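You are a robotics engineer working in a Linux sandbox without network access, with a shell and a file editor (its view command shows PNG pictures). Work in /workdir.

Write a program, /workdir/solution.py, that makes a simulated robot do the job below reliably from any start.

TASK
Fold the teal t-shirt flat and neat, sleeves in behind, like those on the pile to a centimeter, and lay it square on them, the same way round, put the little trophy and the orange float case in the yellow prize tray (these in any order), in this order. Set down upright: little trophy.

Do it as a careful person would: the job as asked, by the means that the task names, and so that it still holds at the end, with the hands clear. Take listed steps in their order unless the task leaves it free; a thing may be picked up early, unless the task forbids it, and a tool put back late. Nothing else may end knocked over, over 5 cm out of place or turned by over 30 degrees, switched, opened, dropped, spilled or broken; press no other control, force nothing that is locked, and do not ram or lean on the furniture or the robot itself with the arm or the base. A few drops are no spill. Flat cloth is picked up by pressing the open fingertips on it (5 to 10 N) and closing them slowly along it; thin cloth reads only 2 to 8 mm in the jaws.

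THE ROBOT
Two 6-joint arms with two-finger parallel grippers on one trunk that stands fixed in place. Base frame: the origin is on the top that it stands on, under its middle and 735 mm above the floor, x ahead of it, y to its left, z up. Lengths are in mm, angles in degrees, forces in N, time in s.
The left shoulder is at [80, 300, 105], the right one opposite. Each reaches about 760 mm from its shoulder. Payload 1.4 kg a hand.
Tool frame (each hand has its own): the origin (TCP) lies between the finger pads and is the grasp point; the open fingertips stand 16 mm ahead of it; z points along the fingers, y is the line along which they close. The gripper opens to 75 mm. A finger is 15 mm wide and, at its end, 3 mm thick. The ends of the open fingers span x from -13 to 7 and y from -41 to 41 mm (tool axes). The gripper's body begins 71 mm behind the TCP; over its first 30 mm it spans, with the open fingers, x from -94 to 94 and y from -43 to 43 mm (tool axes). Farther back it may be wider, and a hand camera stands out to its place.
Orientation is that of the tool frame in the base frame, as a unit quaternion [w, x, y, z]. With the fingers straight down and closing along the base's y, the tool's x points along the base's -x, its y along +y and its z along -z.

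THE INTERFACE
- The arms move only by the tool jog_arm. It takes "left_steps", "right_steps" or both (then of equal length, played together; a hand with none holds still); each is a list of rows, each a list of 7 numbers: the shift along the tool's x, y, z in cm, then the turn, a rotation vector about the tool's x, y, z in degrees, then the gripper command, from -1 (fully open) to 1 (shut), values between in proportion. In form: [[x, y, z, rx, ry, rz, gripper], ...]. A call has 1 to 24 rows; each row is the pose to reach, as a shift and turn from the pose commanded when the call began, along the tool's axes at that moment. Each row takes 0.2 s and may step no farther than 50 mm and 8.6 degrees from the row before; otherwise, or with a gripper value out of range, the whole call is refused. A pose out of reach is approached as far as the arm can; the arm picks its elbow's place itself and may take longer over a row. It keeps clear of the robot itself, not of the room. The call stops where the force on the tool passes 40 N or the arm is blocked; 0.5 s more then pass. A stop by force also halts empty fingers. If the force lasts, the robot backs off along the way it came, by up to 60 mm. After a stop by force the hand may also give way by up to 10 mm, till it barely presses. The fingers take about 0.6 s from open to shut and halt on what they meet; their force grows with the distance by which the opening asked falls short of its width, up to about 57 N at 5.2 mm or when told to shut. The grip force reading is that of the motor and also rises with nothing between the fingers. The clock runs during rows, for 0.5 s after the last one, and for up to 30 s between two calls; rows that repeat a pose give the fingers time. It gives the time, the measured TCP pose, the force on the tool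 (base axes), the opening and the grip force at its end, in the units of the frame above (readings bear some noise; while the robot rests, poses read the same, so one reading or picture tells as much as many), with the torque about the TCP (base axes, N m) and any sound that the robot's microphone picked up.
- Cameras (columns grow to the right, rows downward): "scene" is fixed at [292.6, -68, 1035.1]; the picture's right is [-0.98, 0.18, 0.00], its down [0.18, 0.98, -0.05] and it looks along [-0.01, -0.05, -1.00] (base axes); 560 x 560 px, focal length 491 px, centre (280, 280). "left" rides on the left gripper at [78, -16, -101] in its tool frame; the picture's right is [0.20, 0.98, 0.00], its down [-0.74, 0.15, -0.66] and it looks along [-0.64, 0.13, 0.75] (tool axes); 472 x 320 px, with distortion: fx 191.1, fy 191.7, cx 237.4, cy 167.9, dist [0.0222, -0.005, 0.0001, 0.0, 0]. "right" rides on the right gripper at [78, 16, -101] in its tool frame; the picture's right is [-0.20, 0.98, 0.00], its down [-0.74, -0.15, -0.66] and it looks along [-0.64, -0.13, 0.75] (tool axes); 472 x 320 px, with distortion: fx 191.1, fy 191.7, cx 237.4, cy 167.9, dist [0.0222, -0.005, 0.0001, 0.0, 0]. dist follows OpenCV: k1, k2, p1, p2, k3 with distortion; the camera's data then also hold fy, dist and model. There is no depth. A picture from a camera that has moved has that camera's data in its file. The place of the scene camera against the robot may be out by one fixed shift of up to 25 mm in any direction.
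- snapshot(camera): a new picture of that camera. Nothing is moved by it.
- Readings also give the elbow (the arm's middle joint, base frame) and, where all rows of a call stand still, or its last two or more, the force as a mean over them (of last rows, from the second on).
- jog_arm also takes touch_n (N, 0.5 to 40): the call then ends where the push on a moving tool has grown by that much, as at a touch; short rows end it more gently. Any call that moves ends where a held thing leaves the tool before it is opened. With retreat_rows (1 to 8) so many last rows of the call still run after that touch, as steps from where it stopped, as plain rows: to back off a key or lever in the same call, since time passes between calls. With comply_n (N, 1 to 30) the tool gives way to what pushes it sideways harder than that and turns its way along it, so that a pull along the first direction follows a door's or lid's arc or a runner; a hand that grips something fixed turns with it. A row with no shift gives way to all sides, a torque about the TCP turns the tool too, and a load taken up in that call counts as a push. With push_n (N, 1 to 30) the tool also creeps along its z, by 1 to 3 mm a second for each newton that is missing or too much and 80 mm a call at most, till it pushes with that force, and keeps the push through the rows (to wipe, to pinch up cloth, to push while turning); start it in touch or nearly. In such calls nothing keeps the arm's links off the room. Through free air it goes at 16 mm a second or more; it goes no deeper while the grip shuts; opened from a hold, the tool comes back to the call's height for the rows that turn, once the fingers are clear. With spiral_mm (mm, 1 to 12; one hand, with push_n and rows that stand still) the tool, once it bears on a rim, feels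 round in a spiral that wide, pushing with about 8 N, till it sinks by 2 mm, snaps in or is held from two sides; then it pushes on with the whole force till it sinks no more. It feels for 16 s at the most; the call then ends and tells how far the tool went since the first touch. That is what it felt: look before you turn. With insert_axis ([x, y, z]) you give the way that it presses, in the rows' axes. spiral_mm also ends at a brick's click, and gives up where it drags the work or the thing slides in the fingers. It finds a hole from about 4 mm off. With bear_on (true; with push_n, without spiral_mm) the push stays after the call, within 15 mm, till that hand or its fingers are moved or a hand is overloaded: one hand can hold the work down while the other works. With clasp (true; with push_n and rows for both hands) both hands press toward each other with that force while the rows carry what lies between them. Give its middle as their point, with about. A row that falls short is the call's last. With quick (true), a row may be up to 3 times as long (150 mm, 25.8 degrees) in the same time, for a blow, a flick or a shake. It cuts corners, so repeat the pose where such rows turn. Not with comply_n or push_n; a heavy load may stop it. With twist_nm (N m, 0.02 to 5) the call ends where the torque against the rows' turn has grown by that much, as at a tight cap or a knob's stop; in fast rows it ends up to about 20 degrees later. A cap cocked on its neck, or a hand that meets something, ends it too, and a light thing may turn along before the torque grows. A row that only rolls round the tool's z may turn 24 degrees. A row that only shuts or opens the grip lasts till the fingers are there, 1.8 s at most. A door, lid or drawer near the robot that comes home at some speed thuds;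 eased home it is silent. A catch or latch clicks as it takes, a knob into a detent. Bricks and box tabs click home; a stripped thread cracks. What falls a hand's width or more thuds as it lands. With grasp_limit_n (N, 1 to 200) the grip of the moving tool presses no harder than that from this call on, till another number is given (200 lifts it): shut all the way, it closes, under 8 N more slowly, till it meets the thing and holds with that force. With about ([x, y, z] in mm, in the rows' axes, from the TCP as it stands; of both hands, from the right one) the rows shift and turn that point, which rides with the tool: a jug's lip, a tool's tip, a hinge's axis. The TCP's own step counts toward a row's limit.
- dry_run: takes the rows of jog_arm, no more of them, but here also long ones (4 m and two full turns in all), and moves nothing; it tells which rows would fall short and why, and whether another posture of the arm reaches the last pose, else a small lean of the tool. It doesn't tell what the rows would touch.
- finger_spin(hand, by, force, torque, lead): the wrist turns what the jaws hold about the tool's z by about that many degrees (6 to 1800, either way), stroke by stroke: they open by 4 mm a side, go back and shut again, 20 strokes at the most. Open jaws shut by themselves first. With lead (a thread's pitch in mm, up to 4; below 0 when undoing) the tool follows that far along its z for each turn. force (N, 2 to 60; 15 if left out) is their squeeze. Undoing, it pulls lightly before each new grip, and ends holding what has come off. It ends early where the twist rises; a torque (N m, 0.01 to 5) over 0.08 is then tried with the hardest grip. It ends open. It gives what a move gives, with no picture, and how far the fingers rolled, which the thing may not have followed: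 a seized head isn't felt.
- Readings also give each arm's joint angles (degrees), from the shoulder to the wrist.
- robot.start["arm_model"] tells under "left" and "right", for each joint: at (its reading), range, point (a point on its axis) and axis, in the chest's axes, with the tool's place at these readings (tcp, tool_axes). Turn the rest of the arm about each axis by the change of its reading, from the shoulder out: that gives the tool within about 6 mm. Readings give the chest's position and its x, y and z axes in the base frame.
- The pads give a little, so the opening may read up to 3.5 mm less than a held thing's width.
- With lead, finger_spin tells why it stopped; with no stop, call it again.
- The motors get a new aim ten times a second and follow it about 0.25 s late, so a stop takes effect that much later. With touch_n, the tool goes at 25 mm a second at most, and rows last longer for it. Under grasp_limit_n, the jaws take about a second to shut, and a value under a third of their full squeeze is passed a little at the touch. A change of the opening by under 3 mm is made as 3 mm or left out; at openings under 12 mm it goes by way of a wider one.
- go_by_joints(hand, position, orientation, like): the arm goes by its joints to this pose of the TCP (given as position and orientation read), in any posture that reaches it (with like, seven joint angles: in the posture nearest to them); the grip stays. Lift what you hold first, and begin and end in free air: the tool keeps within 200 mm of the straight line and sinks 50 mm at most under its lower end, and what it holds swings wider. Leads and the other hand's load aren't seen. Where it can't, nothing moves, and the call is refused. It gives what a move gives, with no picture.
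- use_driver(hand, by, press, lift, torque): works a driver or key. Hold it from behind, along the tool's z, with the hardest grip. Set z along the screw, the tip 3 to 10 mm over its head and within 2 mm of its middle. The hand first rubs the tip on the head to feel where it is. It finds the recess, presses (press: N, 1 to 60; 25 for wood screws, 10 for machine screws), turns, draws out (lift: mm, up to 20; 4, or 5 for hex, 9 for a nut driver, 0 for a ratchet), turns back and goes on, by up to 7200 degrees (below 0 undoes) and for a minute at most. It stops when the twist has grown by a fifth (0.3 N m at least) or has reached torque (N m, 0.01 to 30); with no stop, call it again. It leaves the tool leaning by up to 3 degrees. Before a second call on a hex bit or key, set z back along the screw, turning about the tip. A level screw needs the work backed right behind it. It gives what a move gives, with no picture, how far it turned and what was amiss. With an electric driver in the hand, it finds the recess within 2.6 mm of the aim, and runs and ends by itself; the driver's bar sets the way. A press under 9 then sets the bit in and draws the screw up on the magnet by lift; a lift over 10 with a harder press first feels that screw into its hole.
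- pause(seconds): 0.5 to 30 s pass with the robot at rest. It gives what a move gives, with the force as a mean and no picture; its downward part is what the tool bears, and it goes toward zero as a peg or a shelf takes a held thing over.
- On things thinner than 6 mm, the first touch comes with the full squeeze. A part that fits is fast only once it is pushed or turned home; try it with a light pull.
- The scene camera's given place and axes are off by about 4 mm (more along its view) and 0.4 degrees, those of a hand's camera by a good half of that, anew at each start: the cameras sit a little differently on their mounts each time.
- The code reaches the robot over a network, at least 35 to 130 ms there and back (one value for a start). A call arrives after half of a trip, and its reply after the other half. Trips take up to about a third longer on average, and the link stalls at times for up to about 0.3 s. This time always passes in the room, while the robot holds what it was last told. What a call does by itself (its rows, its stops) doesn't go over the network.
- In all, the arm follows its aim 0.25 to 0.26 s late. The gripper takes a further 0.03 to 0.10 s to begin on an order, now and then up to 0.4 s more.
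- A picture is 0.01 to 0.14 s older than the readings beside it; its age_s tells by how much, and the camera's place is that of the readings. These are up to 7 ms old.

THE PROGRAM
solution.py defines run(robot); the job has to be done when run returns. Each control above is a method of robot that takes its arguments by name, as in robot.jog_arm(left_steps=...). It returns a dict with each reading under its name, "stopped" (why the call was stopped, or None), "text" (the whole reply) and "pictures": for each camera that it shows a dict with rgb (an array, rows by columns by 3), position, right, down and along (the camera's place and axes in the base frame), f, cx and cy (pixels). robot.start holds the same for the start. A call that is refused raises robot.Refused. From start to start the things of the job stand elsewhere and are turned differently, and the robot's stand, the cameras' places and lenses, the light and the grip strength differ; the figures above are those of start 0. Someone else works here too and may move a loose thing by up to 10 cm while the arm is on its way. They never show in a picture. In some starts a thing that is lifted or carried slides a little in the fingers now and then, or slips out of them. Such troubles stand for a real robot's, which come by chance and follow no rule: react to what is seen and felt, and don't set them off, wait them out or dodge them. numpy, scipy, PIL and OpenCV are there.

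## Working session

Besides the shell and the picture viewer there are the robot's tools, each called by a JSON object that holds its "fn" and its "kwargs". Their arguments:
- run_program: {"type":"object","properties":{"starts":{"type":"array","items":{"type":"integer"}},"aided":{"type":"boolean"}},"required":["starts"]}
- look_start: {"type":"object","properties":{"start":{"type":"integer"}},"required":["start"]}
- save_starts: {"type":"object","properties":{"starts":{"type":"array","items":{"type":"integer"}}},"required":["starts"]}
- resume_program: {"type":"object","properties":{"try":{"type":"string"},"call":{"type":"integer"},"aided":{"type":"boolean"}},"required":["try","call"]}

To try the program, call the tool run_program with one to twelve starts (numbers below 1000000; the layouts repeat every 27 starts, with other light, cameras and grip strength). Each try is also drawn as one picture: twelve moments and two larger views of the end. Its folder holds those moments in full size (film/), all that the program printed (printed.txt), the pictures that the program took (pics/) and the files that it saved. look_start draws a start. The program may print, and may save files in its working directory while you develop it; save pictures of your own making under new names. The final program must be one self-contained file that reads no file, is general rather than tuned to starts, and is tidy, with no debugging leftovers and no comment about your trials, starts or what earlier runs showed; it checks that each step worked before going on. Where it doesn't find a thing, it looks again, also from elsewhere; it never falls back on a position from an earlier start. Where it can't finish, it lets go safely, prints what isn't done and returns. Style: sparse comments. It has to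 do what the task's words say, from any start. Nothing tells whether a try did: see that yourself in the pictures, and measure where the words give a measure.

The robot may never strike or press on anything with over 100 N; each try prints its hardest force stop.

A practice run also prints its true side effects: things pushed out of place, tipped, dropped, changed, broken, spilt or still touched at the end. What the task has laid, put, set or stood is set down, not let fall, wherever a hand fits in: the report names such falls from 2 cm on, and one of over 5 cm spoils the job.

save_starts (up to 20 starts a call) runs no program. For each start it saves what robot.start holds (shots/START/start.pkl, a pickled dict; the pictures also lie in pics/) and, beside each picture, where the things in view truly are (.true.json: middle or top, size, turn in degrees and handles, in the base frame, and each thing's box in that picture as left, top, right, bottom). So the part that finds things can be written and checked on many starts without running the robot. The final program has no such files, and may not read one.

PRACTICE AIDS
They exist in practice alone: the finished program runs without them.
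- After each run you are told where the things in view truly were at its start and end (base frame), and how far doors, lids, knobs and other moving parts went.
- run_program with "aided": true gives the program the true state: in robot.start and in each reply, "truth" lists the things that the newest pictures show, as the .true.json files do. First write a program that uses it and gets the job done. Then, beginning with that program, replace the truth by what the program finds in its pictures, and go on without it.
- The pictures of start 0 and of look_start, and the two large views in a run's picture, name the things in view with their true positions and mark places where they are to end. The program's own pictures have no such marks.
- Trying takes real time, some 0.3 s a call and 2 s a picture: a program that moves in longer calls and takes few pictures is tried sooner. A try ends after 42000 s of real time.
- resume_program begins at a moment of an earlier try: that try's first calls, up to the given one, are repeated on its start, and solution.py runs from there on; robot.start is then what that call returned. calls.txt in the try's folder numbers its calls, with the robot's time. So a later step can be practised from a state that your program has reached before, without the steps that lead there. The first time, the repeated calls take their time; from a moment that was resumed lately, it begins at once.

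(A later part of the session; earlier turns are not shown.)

```bash
cd /workdir; cat dev/src/g_main.py
```

```text
CARRY_Z = 40.0


def finger_points(tip, R, gap):
    """Points along the edges of both fingers."""
    edges = np.linspace(FINGER[:4] * [0.8, 0.6, 1] - [0, 0, 3], FINGER[4:], 8).reshape(-1, 3) + [0, gap / 2, 0] - TIP
    return np.vstack([edges, edges * [1, -1, 1]]) @ R.T + tip


def way_around(a, b, obstacle, room=70):
    """The places from a to b, by a detour where the straight line comes too near the obstacle."""
    def nearest(places):
        line = np.vstack([np.linspace(p, q, 30) for p, q in zip([a] + places, places)])
        return np.linalg.norm(line - obstacle, axis=1).min()

    ways = [[b]] + [[obstacle + r * unit(deg), b] for r in (85, 110, 140) for deg in range(0, 360, 20)]
    room = min(room, *(np.linalg.norm(p - obstacle) - 2 for p in (a, b)))
    return min(ways, key=lambda way: 20 * max(0, room - nearest(way)) + np.linalg.norm(np.diff([a] + way, axis=0), axis=1).sum())


def choose_grasp(arm, name, pose, others):
    """The axes and the width for gripping a small thing low down, leaning as little as may be."""
    tip, options = with_z(pose, 2), []
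    outward = bearing(tip[:2] - arm.base)
    for quarter in range(4):
        heading, width = pose[2] + 90 * quarter, SIZES[name][1 - quarter % 2]
        for lean in range(0, 51, 3) if abs(wrapped(heading - outward)) < 100 else []:
            R = tool_axes(heading, lean)
            if arm.reaches(tip + (CARRY_Z + 6) * Z, R) and not arm.cramped(tip, R):
                room = clearance(finger_points(tip, R, width + 24), others)
                options.append((lean + 0.4 * width + 0.1 * abs(wrapped(heading - outward)) + 5 * max(0, 10 - room), R, width))
                break
    if not options:
        raise Trouble(f'the {name} is out of reach')
    return min(options, key=lambda option: option[0])[1:]


def look_closely(bot, arm, name, near, floor=0.0):
    view = bot.look(arm)
    pose, fit = locate([view], name, near, 110, floor)
    keep(view, 'r_close_' + name.split()[-1]); log('close', name, pose, round(fit, 2), 'true', truth_of(name))  #D
    if FAKE: return np.array(near)  #D
    if fit < LEAST_FIT[name]:
        raise Trouble(f'the {name} is not where it was')
    return pose


def pick(bot, arm, name, pose, others):
    """Grips a small thing low down and lifts it; tells where the fingers were and how wide it is."""
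    for _ in range(5):
        R, width = choose_grasp(arm, name, pose, others)
        gap = min(75, width + 30)
        if np.linalg.norm(arm.aim.tip[:2] - pose[:2]) > 1 and arm.aim.tip[2] < 80:
            bot.move({arm: [arm.aim.but(tip=with_z(arm.aim.tip, 85))]})
        bot.travel(arm, with_z(pose, 85), R)
        bot.move({arm: [arm.aim.but(gap=gap)] * 2})
        seen = look_closely(bot, arm, name, pose)
        moved, pose = np.linalg.norm(seen[:2] - pose[:2]), seen
        if moved > 15:
            continue
        R, width = choose_grasp(arm, name, pose, others)
        gap = min(75, width + 30)
        for z in (64, 36):
            bot.move({arm: [Aim(with_z(pose, z), R, gap, 0)]})
            bot.trim([arm])
        seen = look_closely(bot, arm, name, pose)
        moved, pose = np.linalg.norm(seen[:2] - pose[:2]), seen
        if moved < 8:
            break
    else:
        raise Trouble(f'the {name} did not stay in its place')
    bot.move({arm: [Aim(with_z(pose, 18), R, gap, 0)]})
    bot.trim([arm])
    bot.move({arm: [Aim(with_z(pose, 5), R, gap, 0), Aim(with_z(pose, 2), R, gap, 1.5)]})
    grip = Aim(with_z(pose, bot.where(arm)[0][2] + 1), R, gap, 0)
    bot.move({arm: [grip]})
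    for _ in range(4):
        before = bot.opening(arm)
        bot.move({arm: [grip.but(gap=0)] * 4}, grasp_limit_n=20)
        if before - bot.opening(arm) < 1:
            break
    grip = grip.but(tip=with_z(pose, bot.where(arm)[0][2]), gap=0)
    log('grip', name, grip.tip, 'gap', bot.opening(arm), 'tilt', np.degrees(np.arccos(-R[2, 2])))  #D
    if FAKE: bot.read[arm.name + '_finger_gap'] = width  #D
    if not width - 4.5 < bot.opening(arm) < width + 3:
        raise Trouble(f'the {name} was not gripped squarely')
    bot.move({arm: [grip.shifted(10 * Z), grip.shifted(CARRY_Z * Z)]}, step=15)
    return grip, width


def choose_slot(arm, name, grip, width, tray, others):
    """Where in the tray to set a thing down, and the hand's axes there; None if this grip allows no place."""
    inside = np.array(SIZES[TRAY][:2]) / 2 - 4
    length = sum(SIZES[name][:2]) - width
    body = block(length, width, 0, SIZES[name][2]) @ rot(Z, bearing(grip.R[:2, 1]) + 90).T
    fingers = finger_points(grip.tip[2] * Z, grip.R, width + 10)
    options = []
    for angle in range(-180, 180, 10):
        shape = np.vstack([body, fingers]) @ rot(Z, angle).T + TRAY_FLOOR * Z
        for along in (-34, -28, -22, 22, 28, 34):
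            slot = with_z(placed(tray, [0, along]), 0)
            points = shape + slot
            room = min((inside - np.abs(local(tray, points[points[:, 2] < 31]))).min(), clearance(points, others))
            off = abs(wrapped(bearing(grip.R[:2, 1]) + angle - 90 - bearing(slot[:2] - arm.base)))
            if room > 2 and off < 125:
                options.append((0.05 * off - min(room, 11) - 0.03 * abs(along) - 0.01 * arm.distance(slot) * (name == TROPHY), slot, angle))
    for _, slot, angle in sorted(options, key=lambda option: option[0])[:40]:
        R = rot(Z, angle) @ grip.R
        if not arm.cramped(slot, R) and all(arm.reaches(slot + z * Z, R) for z in (5, CARRY_Z + 6)):
            return slot, R
    return None


def nearer_place(arm, grip, others):
    """A free place on the table from which a thing can be gripped upright, and the hand's axes there."""
    places = [np.array([x, y, 0.0]) for x in range(340, 481, 20) for y in range(-380, -100, 20)]
    for place in sorted(places, key=lambda p: 3 * max(0, 90 - clearance(p[None, :2], others)) + abs(arm.distance(p) - 400)):
        R = rot(Z, bearing(place[:2] - arm.base) - bearing(grip.tip[:2] - arm.base)) @ grip.R
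        if all(arm.reaches(place + z * Z, R) for z in (2, CARRY_Z + 6)):
            return place, R
    return with_z(grip.tip, 0), grip.R


def carry(bot, arm, goal, avoid):
    """Takes the held thing level to the goal, and is done turning before the hand comes near its own foot."""
    start = arm.aim
    corners = [start.tip[:2]] + ([goal.tip[:2]] if avoid is None else way_around(start.tip[:2], goal.tip[:2], avoid[:2]))
    line = np.vstack([np.linspace(a, b, int(np.linalg.norm(b - a) / 30) + 2)[1:] for a, b in zip(corners, corners[1:])])
    turned = next((k for k, xy in enumerate(line, 1) if k > 1 and arm.distance(xy) < 260), len(line))
    bot.move({arm: [start.toward(goal, min(1, k / turned)).but(tip=with_z(xy, goal.tip[2])) for k, xy in enumerate(line, 1)]}, step=32)


def set_down(bot, arm, goal, level, width):
    """Lowers the held thing till it stands, with the fingertips at about that level, and leaves it."""
    def at(z, press=0):
        return goal.but(tip=with_z(goal.tip, z), press=press)

    for z in (goal.tip[2] - 4, level + 12):
        bot.trim([arm])
        bot.move({arm: [at(z)]})
    bot.move({arm: [at(level + 3), at(level - 1, 2)]}, step=6)
    rest = at(bot.where(arm)[0][2] + 1)
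    log('set', bot.where(arm)[0] - at(level).tip, bot.opening(arm))  #D
    bot.move({arm: [rest, rest.but(gap=width + 8), rest.but(gap=width + 8)]})
    bot.move({arm: [rest.shifted(z * Z, gap=width + wider) for z, wider in ((6, 10), (14, 16), (40, 16), (85, 16))]}, step=25)
    peek(bot, arm, 'set')  #D
    bot.park(arm)


def put_in_tray(bot, name, found):
    arm, tray = bot.right, found[TRAY]
    others = {other: (found[other], SIZES[other]) for other in found if other not in (name, TRAY)}
    avoid = found.get(TROPHY) if name == CASE else None
    grip, width = pick(bot, arm, name, found[name], [*others.values(), (tray, SIZES[TRAY])])
    for _ in range(4):
        slot = choose_slot(arm, name, grip, width, tray, others.values())
        place, R = slot or nearer_place(arm, grip, [*others.values(), (tray, SIZES[TRAY])])
        goal = Aim(with_z(place, grip.tip[2] + CARRY_Z), R, 0, 0)
        carry(bot, arm, goal, avoid)
        if FAKE: bot.read[arm.name + '_finger_gap'] = width  #D
        if abs(bot.opening(arm) - width) > 6:
            raise Trouble(f'the {name} slipped out of the fingers')
        if slot is None:
            break
        seen, fit = locate([bot.look(arm), bot.scene()], TRAY, tray, 110)
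        peek(bot, arm, 'tray'); log('tray', seen, fit, 'true', truth_of(TRAY), 'slot', local(truth_of(TRAY), place))  #D
        if fit < LEAST_FIT[TRAY] or np.linalg.norm(seen[:2] - tray[:2]) < 8:
            break
        seen[2] = tray[2] + wrapped(seen[2] - tray[2], 180)
        for other, (pose, size) in others.items():
            if clearance(pose[None, :2], [(tray, SIZES[TRAY])]) < 0:
                others[other] = np.r_[placed(seen, local(tray, pose)), pose[2] + seen[2] - tray[2]], size
        tray = seen
    set_down(bot, arm, goal, grip.tip[2] + TRAY_FLOOR * (slot is not None), width)


def fill_tray(bot):
    for attempt in range(8):
        found, inside = survey(bot, attempt > 0)
        if FAKE: inside = [TROPHY, CASE][:attempt]  #D
        left = [name for name in (TROPHY, CASE) if name not in inside]
        ready = [name for name in left if name in found and TRAY in found]
        if attempt == 7 or not ready:
            break
        try:
            put_in_tray(bot, min(ready, key=lambda name: bot.right.distance(found[name])), found)
        except Trouble as trouble:
            log('trouble', trouble)  #D
            withdraw(bot, 60)
    if left:
        raise Trouble('not seen standing in the tray: ' + ', '.join(left))


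def withdraw(bot, gap):
    """Sets down what the hands hold, opens them and takes them away."""
    for arm in bot.arms:
        bot.adopt(arm, arm.aim.gap)
        if arm.aim.gap == 0 and bot.opening(arm) > 0.8:
            with suppress(Trouble, bot.robot.Refused):
                bot.move({arm: [arm.aim.but(tip=with_z(arm.aim.tip, min(arm.aim.tip[2], 5)))]}, touch_n=5)
    for arm in bot.arms:
        for _ in range(2):
            with suppress(Trouble, bot.robot.Refused):
                bot.adopt(arm, arm.aim.gap)
                if arm.aim.tip[2] < 190:
                    wide = max(min(gap, bot.opening(arm) + 25), bot.opening(arm))
                    bot.move({arm: [arm.aim.shifted(z * Z, gap=wide) for z in (1, 2, 3, max(10, 95 - arm.aim.tip[2]))]})
                bot.park(arm)
                break


def do_shirt(bot):
    pose = calibrate(bot)
    save_cal(bot)  #D
    pile = find_pile(bot, pose)
    pole = [(np.array([0, 0, deg]), (92, 38, 999)) for deg in range(0, 180, 45)]
    things = [(at, SIZES[name]) for name, at in survey(bot)[0].items()] + pole + [(pile, PILE_SIZE + [6, 16, 0])]
    stack(bot, fold(bot, pose, things), pile, things)


def run(robot):
    P.update(**eval(variant(robot)))  #D
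    bot = Bot(robot)
    for job, step in (('the t-shirt', do_shirt), ('the prize tray', fill_tray)):
        try:
            step(bot)
        except (Trouble, robot.Refused, ArithmeticError, LookupError, ValueError, cv2.error) as trouble:
            log('FAILED', __import__('traceback').format_exc())  #D
            print(f'Not done, {job}: {trouble}')
            withdraw(bot, 30)
```

```bash
cd /workdir; cat dev/src/d_find.py
```

```text
TRAY, TROPHY, CASE = 'yellow prize tray', 'little trophy', 'orange float case'
SIZES = {TRAY: (100, 130, 28), TROPHY: (34, 34, 52), CASE: (50, 34, 22)}
LEAST_FIT = {TRAY: 0.45, TROPHY: 0.15, CASE: 0.45}
TRAY_FLOOR = 4.0


def unit(deg):
    return rot(Z, deg)[:2, 0]


def block(length, width, low, high):
    return np.array([(a * length / 2, b * width / 2, z) for a in (1, -1) for b in (1, -1) for z in (low, high)], float)


def cone(*rings):
    return np.array([[*(r * unit(deg)), z] for r, z in rings for deg in range(0, 360, 30)])


# Convex parts, each with its colour; later ones hide earlier ones.
SHAPES = {TRAY: [('yellow', np.vstack([block(100, 118, 2, 28), block(88, 130, 2, 28)]))],
          TROPHY: [('black', block(34, 34, 0, 10)), ('gold', cone((7, 11), (3, 27))), ('gold', cone((7, 27), (12, 36), (14.5, 52)))],
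          CASE: [('orange', block(50, 34, 0, 22)), ('white', block(42, 26, 22, 22))]}
# In the tray the trophy mirrors the yellow, all but the top of its base.
IN_TRAY = {TROPHY: [('grey', block(30, 30, 12, 12))] + [('any', part) for _, part in SHAPES[TROPHY][1:]], CASE: SHAPES[CASE]}


def ramp(x, low, high):
    return np.clip((x - low) / (high - low), 0, 1)


def colour_votes(view, near):
    """For each colour, how much each pixel speaks for it (up to 1) or against it (down to -1)."""
    around = view.project(with_z([near[:2] + r * unit(deg) for r in (30, 50, 80, 110) for deg in range(0, 360, 10)], 0))
    seen = view.sees(around)
    shade = view.light / np.percentile(view.sample(view.light, around[seen]) if seen.sum() > 9 else view.light, 60)
    r, g, b = np.moveaxis(view.rgb / (view.light[..., None] + 10), -1, 0)
    warm, red, dark = ramp(r - b, 0.28, 0.5), ramp(r - g, 0.14, 0.28), ramp(shade, 0.75, 0.45)
    bright = ramp(shade, 1.0, 1.15)
    votes = dict(yellow=2 * warm * ramp(r - g, 0.32, 0.22) - 1 + np.maximum(dark, red) * (1 - warm * ramp(r - g, 0.32, 0.22)),
                 orange=2 * red * ramp(shade, 0.45, 0.7) * ramp(r - g, 0.65, 0.5) - 1,
                 white=(1 - np.maximum(red, warm)) * (0.3 + 0.7 * bright - 1.3 * dark) - 0.5 * np.maximum(red, warm),
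                 black=2 * dark * (1 - warm * ramp(view.light, 25, 60)) - 1,
                 gold=1.5 * np.maximum(warm, ramp(shade, 1.15, 1.35)) - 1 + 0.7 * dark * (1 - warm),
                 grey=2 * ramp(r - b, 0.48, 0.32) * ramp(shade, 1.15, 0.9) - 1, any=0.0)
    return {colour: (vote * view.free).astype(np.float32) for colour, vote in votes.items()}


def fit_score(looks, parts, pose, floor, halo=0.0):
    """How well the pictures agree with the parts at a pose; with `halo`, like colours all round count against it."""
    total = weight = 0.0
    for view, votes in looks:
        corners = [view.project(np.c_[placed(pose, part[:, :2]), part[:, 2] + floor]) for _, part in parts]
        low = np.clip(np.vstack(corners).min(0) - 6, 0, view.light.shape[::-1]).astype(int)
        high = np.clip(np.vstack(corners).max(0) + 7, 0, view.light.shape[::-1]).astype(int)
        if np.any(high - low < 4):
            continue
        window = np.s_[low[1]:high[1], low[0]:high[0]]
        labels = np.zeros((high - low)[::-1], np.uint8)
        for k, uv in enumerate(corners):
            cv2.fillConvexPoly(labels, cv2.convexHull(np.round((uv - low) * 16).astype(np.int32)), k + 1, shift=4)
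        scale = (np.linalg.norm(view.pos - with_z(pose, 0)) / view.f[0]) if halo else view.pos[2] / view.f[0]
        total += scale * sum(votes[colour][window][labels == k + 1].sum() for k, (colour, _) in enumerate(parts))
        if halo:
            rim = (cv2.dilate(labels, np.ones((9, 9))) > 0) & (cv2.dilate(labels, np.ones((3, 3))) == 0)
            total -= scale * halo * np.maximum(votes[parts[0][0]][window][rim], 0).sum()
            telling = np.isin(labels, [k + 1 for k, (colour, _) in enumerate(parts) if colour != 'any'])
            weight += scale * max(view.free[window][telling].sum(), 0.4 * telling.sum())
    return total / max(weight, 1) if halo else total


def climb(score, pose, steps):
    best = score(pose)
    for step in steps:
        for _ in range(12):
            tried = [pose + step * way for way in np.vstack([np.eye(3), -np.eye(3)]) * [1, 1, 2]]
            values = [score(other) for other in tried]
            if max(values) <= best:
                break
            best, pose = max(values), tried[np.argmax(values)]
    return best, pose


def locate(views, name, near, span, floor=0.0, parts=None):
    """The pose of a thing within `span` of a place, and how well it fits, up to 1."""
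    parts = parts or SHAPES[name]
    looks = [(view, colour_votes(view, near)) for view in views]
    xs, ys = (at + np.arange(-span - 60, span + 61, 2.0) for at in near[:2])
    colour, size = parts[0][0], min(SIZES[name][:2])
    tops = [view.top_view(votes[colour], xs, ys, floor + parts[0][1][:, 2].mean()) for view, votes in looks]
    hits = sum(np.maximum(top, 0) * seen for top, seen in tops)
    spots = (cv2.GaussianBlur(hits, (0, 0), size / 6) - cv2.GaussianBlur(hits, (0, 0), size / 2.5))[30:-30, 30:-30]
    peaks = np.argwhere((spots == cv2.dilate(spots, np.ones((13, 13)))) & (spots > 0.25 * spots.max()))
    found = [(-1.0, np.array(near, float))]

    def score(pose):
        return fit_score(looks, parts, pose, floor)

    steps = size / 3 * np.arange(-1.5, 2)
    for i, j in sorted(peaks + 30, key=lambda peak: -spots[tuple(peak - 30)])[:6]:
        starts = [np.array([xs[i] + dx, ys[j] + dy, yaw]) for dx in steps for dy in steps for yaw in range(0, 180, 30)]
        rough = max((climb(score, pose, [size / 8]) for pose in sorted(starts, key=score)[-6:]), key=lambda fit: fit[0])
        pose = climb(score, rough[1], [2, 1, 0.5])[1]
        found.append((fit_score(looks, parts, pose, floor, halo=1.0), pose))
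    fit, pose = max(found, key=lambda fit: fit[0])
    return pose, fit


def search(bot, name, scene, tray=None):
    """Finds a thing outside the tray in the scene picture, or else with the right hand's camera from several places."""
    view = scene
    for tip in ([330, -330, 170], [300, -150, 170], [280, -450, 170], [400, -420, 130], None):
        for arm in bot.arms:
            view.hide(block(140, 190, 0, 110) + [60, 270 * arm.side, 0])
        if tray is not None:
            view.hide(np.c_[placed(tray, block(90, 120, 0, 0)[:, :2]), [TRAY_FLOOR, 28] * 4])
        pose, fit = locate([view], name, np.array([400, -330, 0.0]), 300)
        log('search', name, pose, round(fit, 2), 'true', truth_of(name))  #D
        if FAKE: pose, fit = truth_of(name), 1  #D
        if fit > LEAST_FIT[name] or tip is None:
            break
        bot.travel(bot.right, tip, tool_axes(bearing(tip[:2] - bot.right.base), 15))
        view = bot.look(bot.right)
    if view is not scene:
        bot.park(bot.right)
    return pose if fit > LEAST_FIT[name] else None


def in_tray(views, tray):
    """The poses of the things that stand in the tray; the first picture is a close one."""
    found = {}
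    poses = [np.r_[placed(tray, [u, v]), yaw] for u in range(-27, 28, 9) for v in range(-45, 46, 9) for yaw in range(0, 180, 30)]
    for name, count, least in ((TROPHY, 1, 0.15), (CASE, 2, 0.35)):
        looks = [(view, colour_votes(view, tray)) for view in views[:count]]

        def score(pose):
            return fit_score(looks, IN_TRAY[name], pose, TRAY_FLOOR, halo=0.3)

        fit, pose = max((climb(score, pose, [4, 2, 1]) for pose in sorted(poses, key=score)[-4:]), key=lambda fit: fit[0])
        log('in tray', name, local(tray, pose), round(fit, 2), 'true', local(tray, truth_of(name)))  #D
        if fit > least and np.all(np.abs(local(tray, pose)) < np.array(SIZES[TRAY][:2]) / 2 - 14):
            found[name] = pose
            for _, part in SHAPES[name]:
                views[0].hide(np.c_[placed(pose, part[:, :2]), part[:, 2] + TRAY_FLOOR])
    return found


def look_into_tray(bot, tray):
    arm = bot.right
    heading = bearing(tray[:2] - arm.base)
    tip = with_z(arm.base + max(arm.distance(tray) + 10, 200) * unit(heading), 100)
    bot.travel(arm, tip, tool_axes(heading))
    bot.move({arm: [arm.aim.but(gap=72)] * 2})
    view = bot.look(arm)
    keep(view, 'r_into')  #D
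    bot.park(arm)
    seen, fit = locate([view], TRAY, tray, 40)
    return in_tray([view, bot.scene()], seen if fit > LEAST_FIT[TRAY] else tray)


def survey(bot, tray_filled=False):
    """The poses of the tray and its two things, and the names of those that stand in it."""
    scene = bot.scene()
    keep(scene, 'S_survey')  #D
    tray = search(bot, TRAY, scene)
    inside = look_into_tray(bot, tray) if tray_filled and tray is not None else {}
    found = {name: inside[name] if name in inside else search(bot, name, scene, tray) for name in (TROPHY, CASE)}
    return {name: pose for name, pose in {TRAY: tray, **found}.items() if pose is not None}, set(inside)


def clearance(points, boxes):
    """The least gap between the points and the upright boxes (pose, size); below zero where they overlap."""
    gaps = [np.inf]
    for pose, size in boxes:
        beyond = np.abs(local(pose, points)) - np.array(size[:2]) / 2
        if np.shape(points)[-1] == 3:
            beyond = np.c_[beyond, points[:, 2] - size[2]]
        gaps.append((np.linalg.norm(np.maximum(beyond, 0), axis=-1) + np.minimum(beyond.max(-1), 0)).min())
    return min(gaps)


# The outline of a t-shirt of the pile, with its collar toward -u.
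PACKET = np.array([(-99.5, 0), (-101, 20), (-105, 35), (-110, 50), (-99, 62), (-90, 89), (-78, 92.5), (90, 91), (108, 76), (112.5, 20)])
PACKET = np.vstack([PACKET, PACKET[:0:-1] * [1, -1]])
PILE_SIZE = np.array([224.0, 186.0, 42.0])


# Where the fingertips go over a folded t-shirt, and which way the camera looks: for its edges, and for its print.
EDGE_LOOKS, PRINT_LOOKS = ((30, -45, 90), (-70, 0, 0), (30, 45, -90)), ((38, 10, -75), (38, 2, 75))


def packet_views(bot, pose, top, looks=EDGE_LOOKS):
    """Pictures from above a folded t-shirt whose top is that high."""
    arm, views = bot.left, []
    for u, v, heading in looks:
        tip = with_z(placed(pose, [u, v]), max(top + 80, 115))
        outward = bearing(tip[:2] - arm.base)
        bot.travel(arm, tip, tool_axes(outward, 0, np.clip(wrapped(pose[2] + heading - outward), -100, 100)))
        if arm.aim.gap < 70:
            bot.move({arm: [arm.aim.but(gap=72)] * 2})
        views.append(bot.look(arm))
        keep(views[-1], 'l_packet')  #D
    bot.park(arm)
    return views


def spot_packet(views, guess, z, span, turned):
    grid = np.arange(-span, span + 1, 4.0)
    return match_outline(views, PACKET, z, guess[2] + np.arange(-turned, turned + 1, 3), guess[0] + grid, guess[1] + grid)


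def fit_pile(bot, pile):
    """The pose of the pile's top t-shirt from close by; None if it isn't near there."""
    for _ in range(3):
        views = packet_views(bot, pile, PILE_SIZE[2])
        if FAKE: return true_pile()  #D
        rough = spot_packet(views, pile, 27, 112, 30)[1]
        seen, share = fit_pose(views, rough, *edge_points(PACKET, 5), (8, 27), (24, 14, 10))
        log('pile', seen, share, 'true', true_pile())  #D
        moved, pile = np.linalg.norm(seen[:2] - pile[:2]), seen
        if share > 0.45 and moved < 30:
            return pile
    return None


def find_pile(bot, shirt):
    views = []
    for tip in ([230, 350, 175], [330, 440, 150], [350, 290, 150], [200, 440, 175]):
        bot.travel(bot.left, tip, tool_axes(bearing(tip[:2] - bot.left.base), 10))
        views.append(bot.look(bot.left))
        keep(views[-1], 'l_first')  #D
        for part in (OUTLINE[:, 0] < 190, np.abs(OUTLINE[:, 1]) < 170):
            views[-1].hide(with_z(placed(shirt, OUTLINE[part]), CLOTH_Z))
        score, pile = spot_packet(views, np.array([400, 400, 0]), 27, 300, 36)
        log('pile?', pile, score / len(views))  #D
        if FAKE: return true_pile()  #D
        pile = fit_pile(bot, pile) if len(views) > 1 and score > 0.8 else None
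        if pile is not None:
            return pile
    raise Trouble('the pile of t-shirts was not found')


def slope(at, edge):
    seen = np.isfinite(edge)
    return theilslopes(edge[seen], at[seen])[0]


def measure_packet(views, pose, z):
    """The pose of the box round a folded t-shirt, and its length and width; NaN for a length that isn't seen."""
    us, vs = np.arange(-75, 96, 5.0), np.arange(-70, 71, 4.0)
    for reach in (24, 18):
        left, right = (side_line(views, pose, us, v, z, reach) for v in (95, -95))
        fold, collar = end_line(views, pose, 112, vs, 1, z, reach), end_line(views, pose, -104, vs, -1, z, reach)
        if min(np.isfinite(edge).sum() for edge in (left, right, collar)) < 8:
            raise Trouble('the edges of the folded t-shirt were not seen')
        low = np.array([np.nanpercentile(collar, 3), np.nanpercentile(right, 15)])
        size = np.array([np.nanpercentile(fold, 85) if np.isfinite(fold).sum() > 7 else np.nan, np.nanpercentile(left, 85)]) - low
        pose = np.r_[placed(pose, low + np.where(np.isnan(size), PILE_SIZE[:2], size) / 2),
                     pose[2] + np.degrees(slope(us, left) + slope(us, right)) / 2]
    return pose, size


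def find_print(views, near, z):
    """The middle of the yellow print, in space, and the bearing across it; None if it isn't wholly seen."""
    xs, ys = (at + np.arange(-110, 111, 1.5) for at in near[:2])
    H, g, slants = np.diag([0, 0, 0.1]), 0.1 * z * Z, []
    for view in views:
        warm, seen = view.top_view((view.rgb[..., 0] - view.rgb[..., 2].astype(np.float32)) / (view.light + 10), xs, ys, z)
        teal, _ = view.top_view(view.teal, xs, ys, z)
        count, labels, stats, _ = cv2.connectedComponentsWithStats((warm > 0.15).astype(np.uint8))
        blobs = [labels == k for k in range(1, count) if 600 < stats[k, cv2.CC_STAT_AREA] < 1900]
        for blob in sorted(blobs, key=lambda blob: -warm[blob].sum()):
            inner, outer = (cv2.dilate(blob.astype(np.uint8), np.ones((k, k))) > 0 for k in (5, 9))
            if seen[inner].all() and warm[blob].mean() > 0.3 and np.mean(teal[outer & ~inner] > 0.15) > 0.7:
                i, j = np.nonzero(blob)
                (a, b), (_, c) = np.cov(xs[i], ys[j])
                slants.append(near[2] + wrapped(np.degrees(np.arctan2(2 * b, a - c)) / 2 - 90 - near[2], 180))
                ray = np.array([xs[i].mean(), ys[j].mean(), z]) - view.pos
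                across = np.eye(3) - np.outer(ray, ray) / (ray @ ray)
                H, g = H + across, g + across @ view.pos
                log('blob', blob.sum(), round(warm[blob].mean(), 2), round(np.mean(teal[outer & ~inner] > 0.15), 2))  #D
                break
    log('print', np.array(slants), np.linalg.solve(H, g) if slants else None)  #D
    return np.r_[np.linalg.solve(H, g)[:2], np.mean(slants)] if slants else None
```

```bash
cd /workdir; cat dev/src/a_kin.py dev/src/c_bot.py
```

```text
import copy
from collections import namedtuple
from contextlib import suppress

import cv2
import numpy as np
from scipy.ndimage import map_coordinates
from scipy.optimize import least_squares
from scipy.spatial.transform import Rotation
from scipy.stats import theilslopes

X, Y, Z = np.eye(3)
FINGERS_DOWN = np.diag([-1.0, 1.0, -1.0])
TIP = np.array([0.0, 0.0, 16.0])
# Hulls in the tool frame: a shut finger, the gripper's body and its camera.
FINGER = np.array([(x, y, z) for xs, ys, z in (((-9, 9), (-3, 6), 19), ((-34, 16), (-2, 26), -50)) for x in xs for y in ys], float)
HAND = [np.array([(x, y, z) for x in xs for y in ys for z in zs], float)
        for xs, ys, zs in (((-48, 48), (-58, 58), (-175, -50)), ((40, 102), (-36, 36), (-135, -75)))]


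class Trouble(Exception):
    """A step that could not be done."""


def rot(axis, deg):
    x, y, z = axis
    K = np.array([[0, -z, y], [z, 0, -x], [-y, x, 0]])
    a = np.radians(deg)
    return np.eye(3) + np.sin(a) * K + (1 - np.cos(a)) * K @ K


def turn(vector):
    angle = np.linalg.norm(vector)
    return rot(vector / angle, angle) if angle > 1e-9 else np.eye(3)


def turn_vector(R):
    return np.degrees(Rotation.from_matrix(R).as_rotvec())


def tool_axes(heading, tilt=0.0, roll=0.0):
    """Fingers down, rolled about the vertical, then leaning by `tilt` toward `heading`."""
    return rot(Z, heading) @ rot(Y, -tilt) @ rot(Z, roll) @ FINGERS_DOWN


def from_quat(q):
    return Rotation.from_quat([q[1], q[2], q[3], q[0]]).as_matrix()


def to_quat(R):
    x, y, z, w = Rotation.from_matrix(R).as_quat()
    return [float(w), float(x), float(y), float(z)]


def bearing(v):
    return float(np.degrees(np.arctan2(v[1], v[0])))


def wrapped(deg, period=360.0):
    return (deg + period / 2) % period - period / 2


def with_z(xy, z):
    xy = np.asarray(xy, float)[..., :2]
    return np.concatenate([xy, np.broadcast_to(z, xy.shape[:-1])[..., None]], -1)


def placed(pose, uv):
    """Points of a flat thing's own frame in the base frame; pose is (x, y, yaw)."""
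    return np.asarray(uv, float) @ rot(Z, pose[2])[:2, :2].T + pose[:2]


def local(pose, xy):
    return (np.asarray(xy, float)[..., :2] - pose[:2]) @ rot(Z, pose[2])[:2, :2]


class Arm:
    """One arm's kinematics, and how far its true hand and camera lie from their readings."""

    JOINTS = [0, 1, 3, 4, 5, 6]
    STIFFNESS = np.array([80, 80, 80, 20, 15, 15])
    MASSES = [1.47, 0.98, 0.47, 0.4, 0.7]
    # Spread of the errors: joint offsets, sag per N m, the arm's stand, the camera's mount.
    SPREAD = np.r_[1, 1, 1.2, 3, 3, 3, 0.01, 0.08, 0.1, 0.25, 0.25, 0.3, [2.5] * 3, [0.35] * 3, [2.0] * 3, [0.25] * 3]
    USUAL = np.r_[[0] * 7, 0.03, 0.03, 0.4, 0.5, [0] * 13]

    def __init__(self, start, name):
        model, chest = start['arm_model'][name], np.array(start['chest position'])
        self.name = name
        self.side = 1 if name == 'left' else -1
        self.at = np.array(model['at'])[self.JOINTS]
        self.range = np.array(model['range'])[self.JOINTS]
        self.points = np.array(model['point'])[self.JOINTS] + chest
        axes = np.array(model['axis'])[self.JOINTS]
        self.axes = axes / np.linalg.norm(axes, axis=1)[:, None]
        self.tcp = np.array(model['tcp']) + chest
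        self.R = Rotation.from_matrix(np.array(model['tool_axes']).T).as_matrix()
        self.base = self.points[0, :2]
        self.errors = self.USUAL.copy()

    def distance(self, point):
        return np.linalg.norm(point[:2] - self.base)

    def forward(self, q):
        R, t = np.eye(3), np.zeros(3)
        points, axes = [], []
        for p, a, d in zip(self.points, self.axes, q - self.at):
            points.append(R @ p + t)
            axes.append(R @ a)
            Q = rot(a, d)
            t = R @ (p - Q @ p) + t
            R = R @ Q
        return R @ self.tcp + t, R @ self.R, np.array(points), np.array(axes)

    def inverse(self, p, R, q=None, margin=0.0):
        """Joint angles for a TCP pose, and whether they reach it."""
        if q is None:
            heading = bearing(p[:2] - self.base)
            roll = wrapped(bearing(R[:2, 1]) - 90 - heading)
            q = np.array([heading * self.axes[0, 2], 45, 75, 50, 90, np.clip(roll * self.side, -110, 110)])
        for _ in range(50):
            pc, Rc, points, axes = self.forward(q)
            miss = np.r_[p - pc, 3.5 * turn_vector(R @ Rc.T)]
            if np.linalg.norm(miss) < 0.1:
                return q, True
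            J = np.vstack([np.radians(np.cross(axes, pc - points).T), 3.5 * axes.T])
            step = J.T @ np.linalg.solve(J @ J.T + 0.02 * np.eye(6), miss)
            step *= min(1, 20 / np.abs(step).max())
            moved = np.clip(q + step, self.range[:, 0] + margin, self.range[:, 1] - margin)
            if np.abs(moved - q).max() < 0.003:
                break
            q = moved
        return q, False

    def error_basis(self, q, point):
        """How each error shifts (mm) and turns (degrees) a point that rides on the tool."""
        tcp, R, points, axes = self.forward(q)
        centres = np.array([(points[1] + points[2]) / 2, (points[2] + points[3]) / 2, points[4], points[5],
                            tcp - R @ [35, 0, 95]])
        weights = np.outer(self.MASSES, [0, 0, -9.81e-3])
        torque = np.array([np.cross(centres[k:] - points[j], weights[k:]).sum(0) @ axes[j]
                           for j, k in enumerate([0, 0, 1, 2, 3, 4])])
        J = np.vstack([np.radians(np.cross(axes, point - points).T), axes.T])
        stand = np.eye(6)
        stand[:3, 3:] = np.radians(np.cross(np.eye(3), point - points[0]).T)
        return np.hstack([J, J * torque, stand, np.kron(np.eye(2), R)])

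    def tool_error(self, q, tcp):
        return self.error_basis(q, tcp)[:, :18] @ self.errors[:18]

    def command_for(self, tip, R, q=None, margin=2.0, press=0.0):
        """The pose to ask for, and its joint angles, so that the fingertips truly get to (tip, R) and press down there."""
        true = tip - R @ TIP
        q, _ = self.inverse(true, R, q)
        e = self.tool_error(q, true)
        p, Rc = true - e[:3], turn(-e[3:]) @ R
        q, reached = self.inverse(p, Rc, q, margin)
        if reached and press:
            _, _, points, axes = self.forward(q)
            q = q - np.degrees(press * np.cross(axes, tip - points)[:, 2] / 1000 / self.STIFFNESS)
            q = np.clip(q, self.range[:, 0] + 0.5, self.range[:, 1] - 0.5)
            p, Rc, _, _ = self.forward(q)
        return (p, Rc, q) if reached else None

    def reaches(self, tip, R, margin=4.0, bend=52.0):
        """A nearly straight elbow follows badly, so it has to keep some bend."""
        asked = self.command_for(np.asarray(tip, float), R, margin=margin)
        return asked is not None and asked[2][2] >= bend

    def cramped(self, tip, R):
        """Whether the hand or its camera would come too near the arm's own foot."""
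        return self.distance(tip + R @ [100, -16 * self.side, -117]) < 74 or self.distance(tip - 120 * R[:, 2]) < 115


class Aim(namedtuple('Aim', 'tip R gap press')):
    """Where the fingertips are to be, the tool's axes, the opening and the downward push."""

    def but(self, **changes):
        return self._replace(**changes)

    def shifted(self, by, **changes):
        return self._replace(tip=self.tip + by, **changes)

    def toward(self, other, share):
        tip, gap, press = (a + (b - a) * share for a, b in zip((self.tip, self.gap, self.press), (other.tip, other.gap, other.press)))
        return Aim(tip, turn(turn_vector(other.R @ self.R.T) * share) @ self.R, gap, press)

    def rows_to(self, other, step, angle):
        return max(1, int(np.ceil(max(np.linalg.norm(other.tip - self.tip) / step, np.linalg.norm(turn_vector(other.R @ self.R.T)) / angle))))


def tilted(arm, tip, R, deg):
    outward = with_z(tip[:2] - arm.base, 0)
    return rot(np.cross(outward / np.linalg.norm(outward), Z), deg) @ R


def within_reach(arm, tip, R, margin=3.0):
    """The axes R, leaning outward as little as it takes to reach `tip`."""
    if arm.reaches(tip, R, margin):
        return R
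    for high in range(6, 67, 6):
        if arm.reaches(tip, tilted(arm, tip, R, high), margin):
            low = high - 6
            for _ in range(4):
                middle = (low + high) / 2
                low, high = (low, middle) if arm.reaches(tip, tilted(arm, tip, R, middle), margin) else (middle, high)
            return tilted(arm, tip, R, high)
    raise Trouble(f'the {arm.name} hand cannot reach {np.round(tip)}')


def upright(arm, tip, closing=None, roll=0.0, tilt=0.0):
    """The most upright axes that reach `tip`; `closing` is the bearing along which the fingers close."""
    heading = bearing(tip[:2] - arm.base)
    if closing is not None:
        roll = wrapped(closing - 90 - heading, 180)
    return within_reach(arm, tip, tool_axes(heading, tilt, roll), 4.0)


def leaning(arm, tip, closing, least=0):
    """Axes that close level along a bearing and lean outward no more than it takes to reach `tip`."""
    heading = bearing(tip[:2] - arm.base)
    heading += wrapped(closing - 90 - heading, 180)
    for tilt in range(least, 55, 2):
        if arm.reaches(tip, tool_axes(heading, tilt)):
            return tool_axes(heading, tilt)
    return upright(arm, tip)


class Bot:
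    """The robot, moved by where its fingertips truly are to go."""

    def __init__(self, robot):
        self.robot = robot
        self.read = robot.start
        self.left, self.right = Arm(robot.start, 'left'), Arm(robot.start, 'right')
        self.arms = self.left, self.right
        self.scene_error = np.zeros(6)
        for arm in self.arms:
            self.adopt(arm, 75.0)

    def joints(self, arm):
        return np.array(self.read[arm.name + '_joint angles'])[Arm.JOINTS]

    def opening(self, arm):
        return self.read[arm.name + '_finger_gap']

    def reading(self, arm):
        return np.array(self.read[arm.name + '_position']), from_quat(self.read[arm.name + '_orientation'])

    def where(self, arm):
        p, R = self.reading(arm)
        e = arm.tool_error(self.joints(arm), p)
        R = turn(e[3:]) @ R
        return p + e[:3] + R @ TIP, R

    def adopt(self, arm, gap):
        arm.asked = (*self.reading(arm), self.joints(arm))
        arm.aim, arm.trim = Aim(*self.where(arm), gap, 0.0), np.zeros(3)

    def travel(self, arm, tip, R):
        """A move through free air; it also sets the commanded pose anew."""
        tip = np.asarray(tip, float)
        R = within_reach(arm, tip, R)
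        asked = arm.command_for(tip, R)
        like = np.zeros(7)
        like[Arm.JOINTS] = asked[2]
        try:
            self.read = self.robot.go_by_joints(hand=arm.name, position=asked[0].tolist(), orientation=to_quat(asked[1]), like=like.tolist())
        except self.robot.Refused:
            arm.trim = np.zeros(3)
            return self.move({arm: [Aim(tip, R, arm.aim.gap, 0.0)]})
        arm.asked, arm.aim, arm.trim = asked, Aim(tip, R, arm.aim.gap, 0.0), np.zeros(3)
        self.check([arm])

    def plan(self, arm, asked, last, aim, count, pace):
        """Rows from one aim to the next; None where they would be too long."""
        rows = []
        for k in range(1, count + 1):
            row = last.toward(aim, k / count)
            tip, before = row.tip + arm.trim, asked
            asked = arm.command_for(tip, within_reach(arm, tip, row.R), asked[2], 1.0, row.press)
            if asked is None:
                raise Trouble(f'the {arm.name} hand cannot reach {np.round(tip)}')
            if np.linalg.norm(asked[0] - before[0]) > 49 * pace or np.linalg.norm(turn_vector(asked[1] @ before[1].T)) > 8.3 * pace:
                return None
            rows.append((asked, row))
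        return rows

    def move(self, ways, step=40.0, **options):
        """Takes one arm or both through their lists of aims, in step."""
        plans = {arm: [(arm.asked, arm.aim)] for arm in ways}
        pace = 3 if options.get('quick') else 1
        for aims in zip(*ways.values()):
            least = max(plans[arm][-1][1].rows_to(aim, step * pace, 7.5 * pace) for arm, aim in zip(ways, aims))
            for count in range(least, least + 12):
                legs = [self.plan(arm, *plans[arm][-1], aim, count, pace) for arm, aim in zip(ways, aims)]
                if all(legs):
                    break
            else:
                raise Trouble('no smooth way was found for a move')
            for arm, leg in zip(ways, legs):
                plans[arm] += leg
        count = min(len(plan) for plan in plans.values())
        for part in np.array_split(np.arange(1, count), -(-(count - 1) // 24)):
            for arm, plan in plans.items():
                p0, R0, _ = arm.asked
                options[arm.name + '_steps'] = [
                    [*(R0.T @ (p - p0) / 10).tolist(), *turn_vector(R0.T @ R).tolist(), float(np.clip(1 - row.gap / 37.5, -1, 1))]
                    for (p, R, _), row in (plan[k] for k in part)]
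            self.read = self.robot.jog_arm(**options)
            for arm, plan in plans.items():
                arm.asked, arm.aim = plan[part[-1]]
            self.check(plans)

    def check(self, arms):
        if self.read['stopped'] or 'out of reach' in self.read['text']:
            for arm in arms:
                self.adopt(arm, arm.aim.gap)
            raise Trouble('a move was cut short: ' + (self.read['stopped'] or 'out of reach'))

    def trim(self, arms):
        """Takes up the sideways lag of the joints for the coming moves, and tells how large it was."""
        worst = 0.0
        for arm in arms:
            miss = with_z(self.where(arm)[0] - arm.aim.tip, 0)
            arm.trim = arm.trim - 0.8 * miss
            worst = max(worst, np.linalg.norm(miss))
        return worst

    def park(self, *arms):
        for arm in arms:
            self.travel(arm, [185, 485 * arm.side, 205], tool_axes(55 * arm.side, 30))

    def snapshot(self, camera):
        return View(self.robot.snapshot(camera=camera)['pictures'][camera])

    def hide_fingers(self, view, arm, tcp, R):
        for side in (1, -1):
            view.hide((FINGER + [0, self.opening(arm) / 2, 0]) * [1, side, 1] @ R.T + tcp)

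    def scene(self):
        view = self.snapshot('scene').moved(self.scene_error)
        for arm in self.arms:
            tcp, R, joints, _ = arm.forward(self.joints(arm))
            for point in np.vstack([np.linspace(joints[k], joints[k + 1], 12) for k in (1, 2, 3, 4)]):
                radius = 48 * view.f[0] / (view.pos[2] - point[2])
                cv2.circle(view.free, np.round(view.project(point)).astype(int).tolist(), int(radius), 0, -1)
            tip, R = self.where(arm)
            for part in HAND:
                view.hide((part - TIP) @ R.T + tip)
            self.hide_fingers(view, arm, tip - R @ TIP, R)
        return view

    def raw_look(self, arm):
        view = self.snapshot(arm.name)
        view.free[235:] = 0
        self.hide_fingers(view, arm, *self.reading(arm))
        return view

    def look(self, arm):
        view = self.raw_look(arm)
        return view.moved(arm.error_basis(self.joints(arm), view.pos) @ arm.errors)


def calibration_shots(bot, arm, shirt):
    shots = []
    for u, v, z, tilt, roll in [(170, 190, 95, 0, 0), (150, 150, 75, 0, -50), (130, 60, 70, 0, 0), (110, 0, 60, 0, 60),
                                (130, -40, 60, 10, -50), (200, 80, 120, 15, 0), (270, 20, 50, 20, -30),
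                                (260, 110, 50, 0, 40), (330, 130, 70, 30, 0), (230, 170, 95, 5, -20)]:
        tip = with_z(placed(shirt, [u, v * arm.side]), z)
        R = upright(arm, tip, roll=roll * arm.side, tilt=tilt)
        if R[2, 2] < -0.75:
            bot.travel(arm, tip, R)
            shots.append((bot.raw_look(arm), bot.joints(arm)))
    bot.park(arm)
    return shots


def calibrate(bot):
    """Learns the errors of the cameras and arms from the open shirt, and gives its pose."""
    bot.park(*bot.arms)
    for _ in range(3):
        bot.scene_error = np.zeros(6)
        bot.scene_error, shirt = calibrate_scene(bot.scene())
        shots = [calibration_shots(bot, arm, shirt) for arm in bot.arms]
        again, share = fit_pose([bot.scene()], shirt, *edge_points(OUTLINE, 6), CLOTH_Z)
        log('cal again', again - shirt, share)  #D
        if FAKE: again, share = shirt, 1  #D
        if share > 0.5 and np.abs(again - shirt).max() < 3:
            if min(calibrate_arm(arm, own, shirt) for arm, own in zip(bot.arms, shots)) >= 120:
                return shirt
    raise Trouble("the hands' cameras saw too little of the open t-shirt")
```

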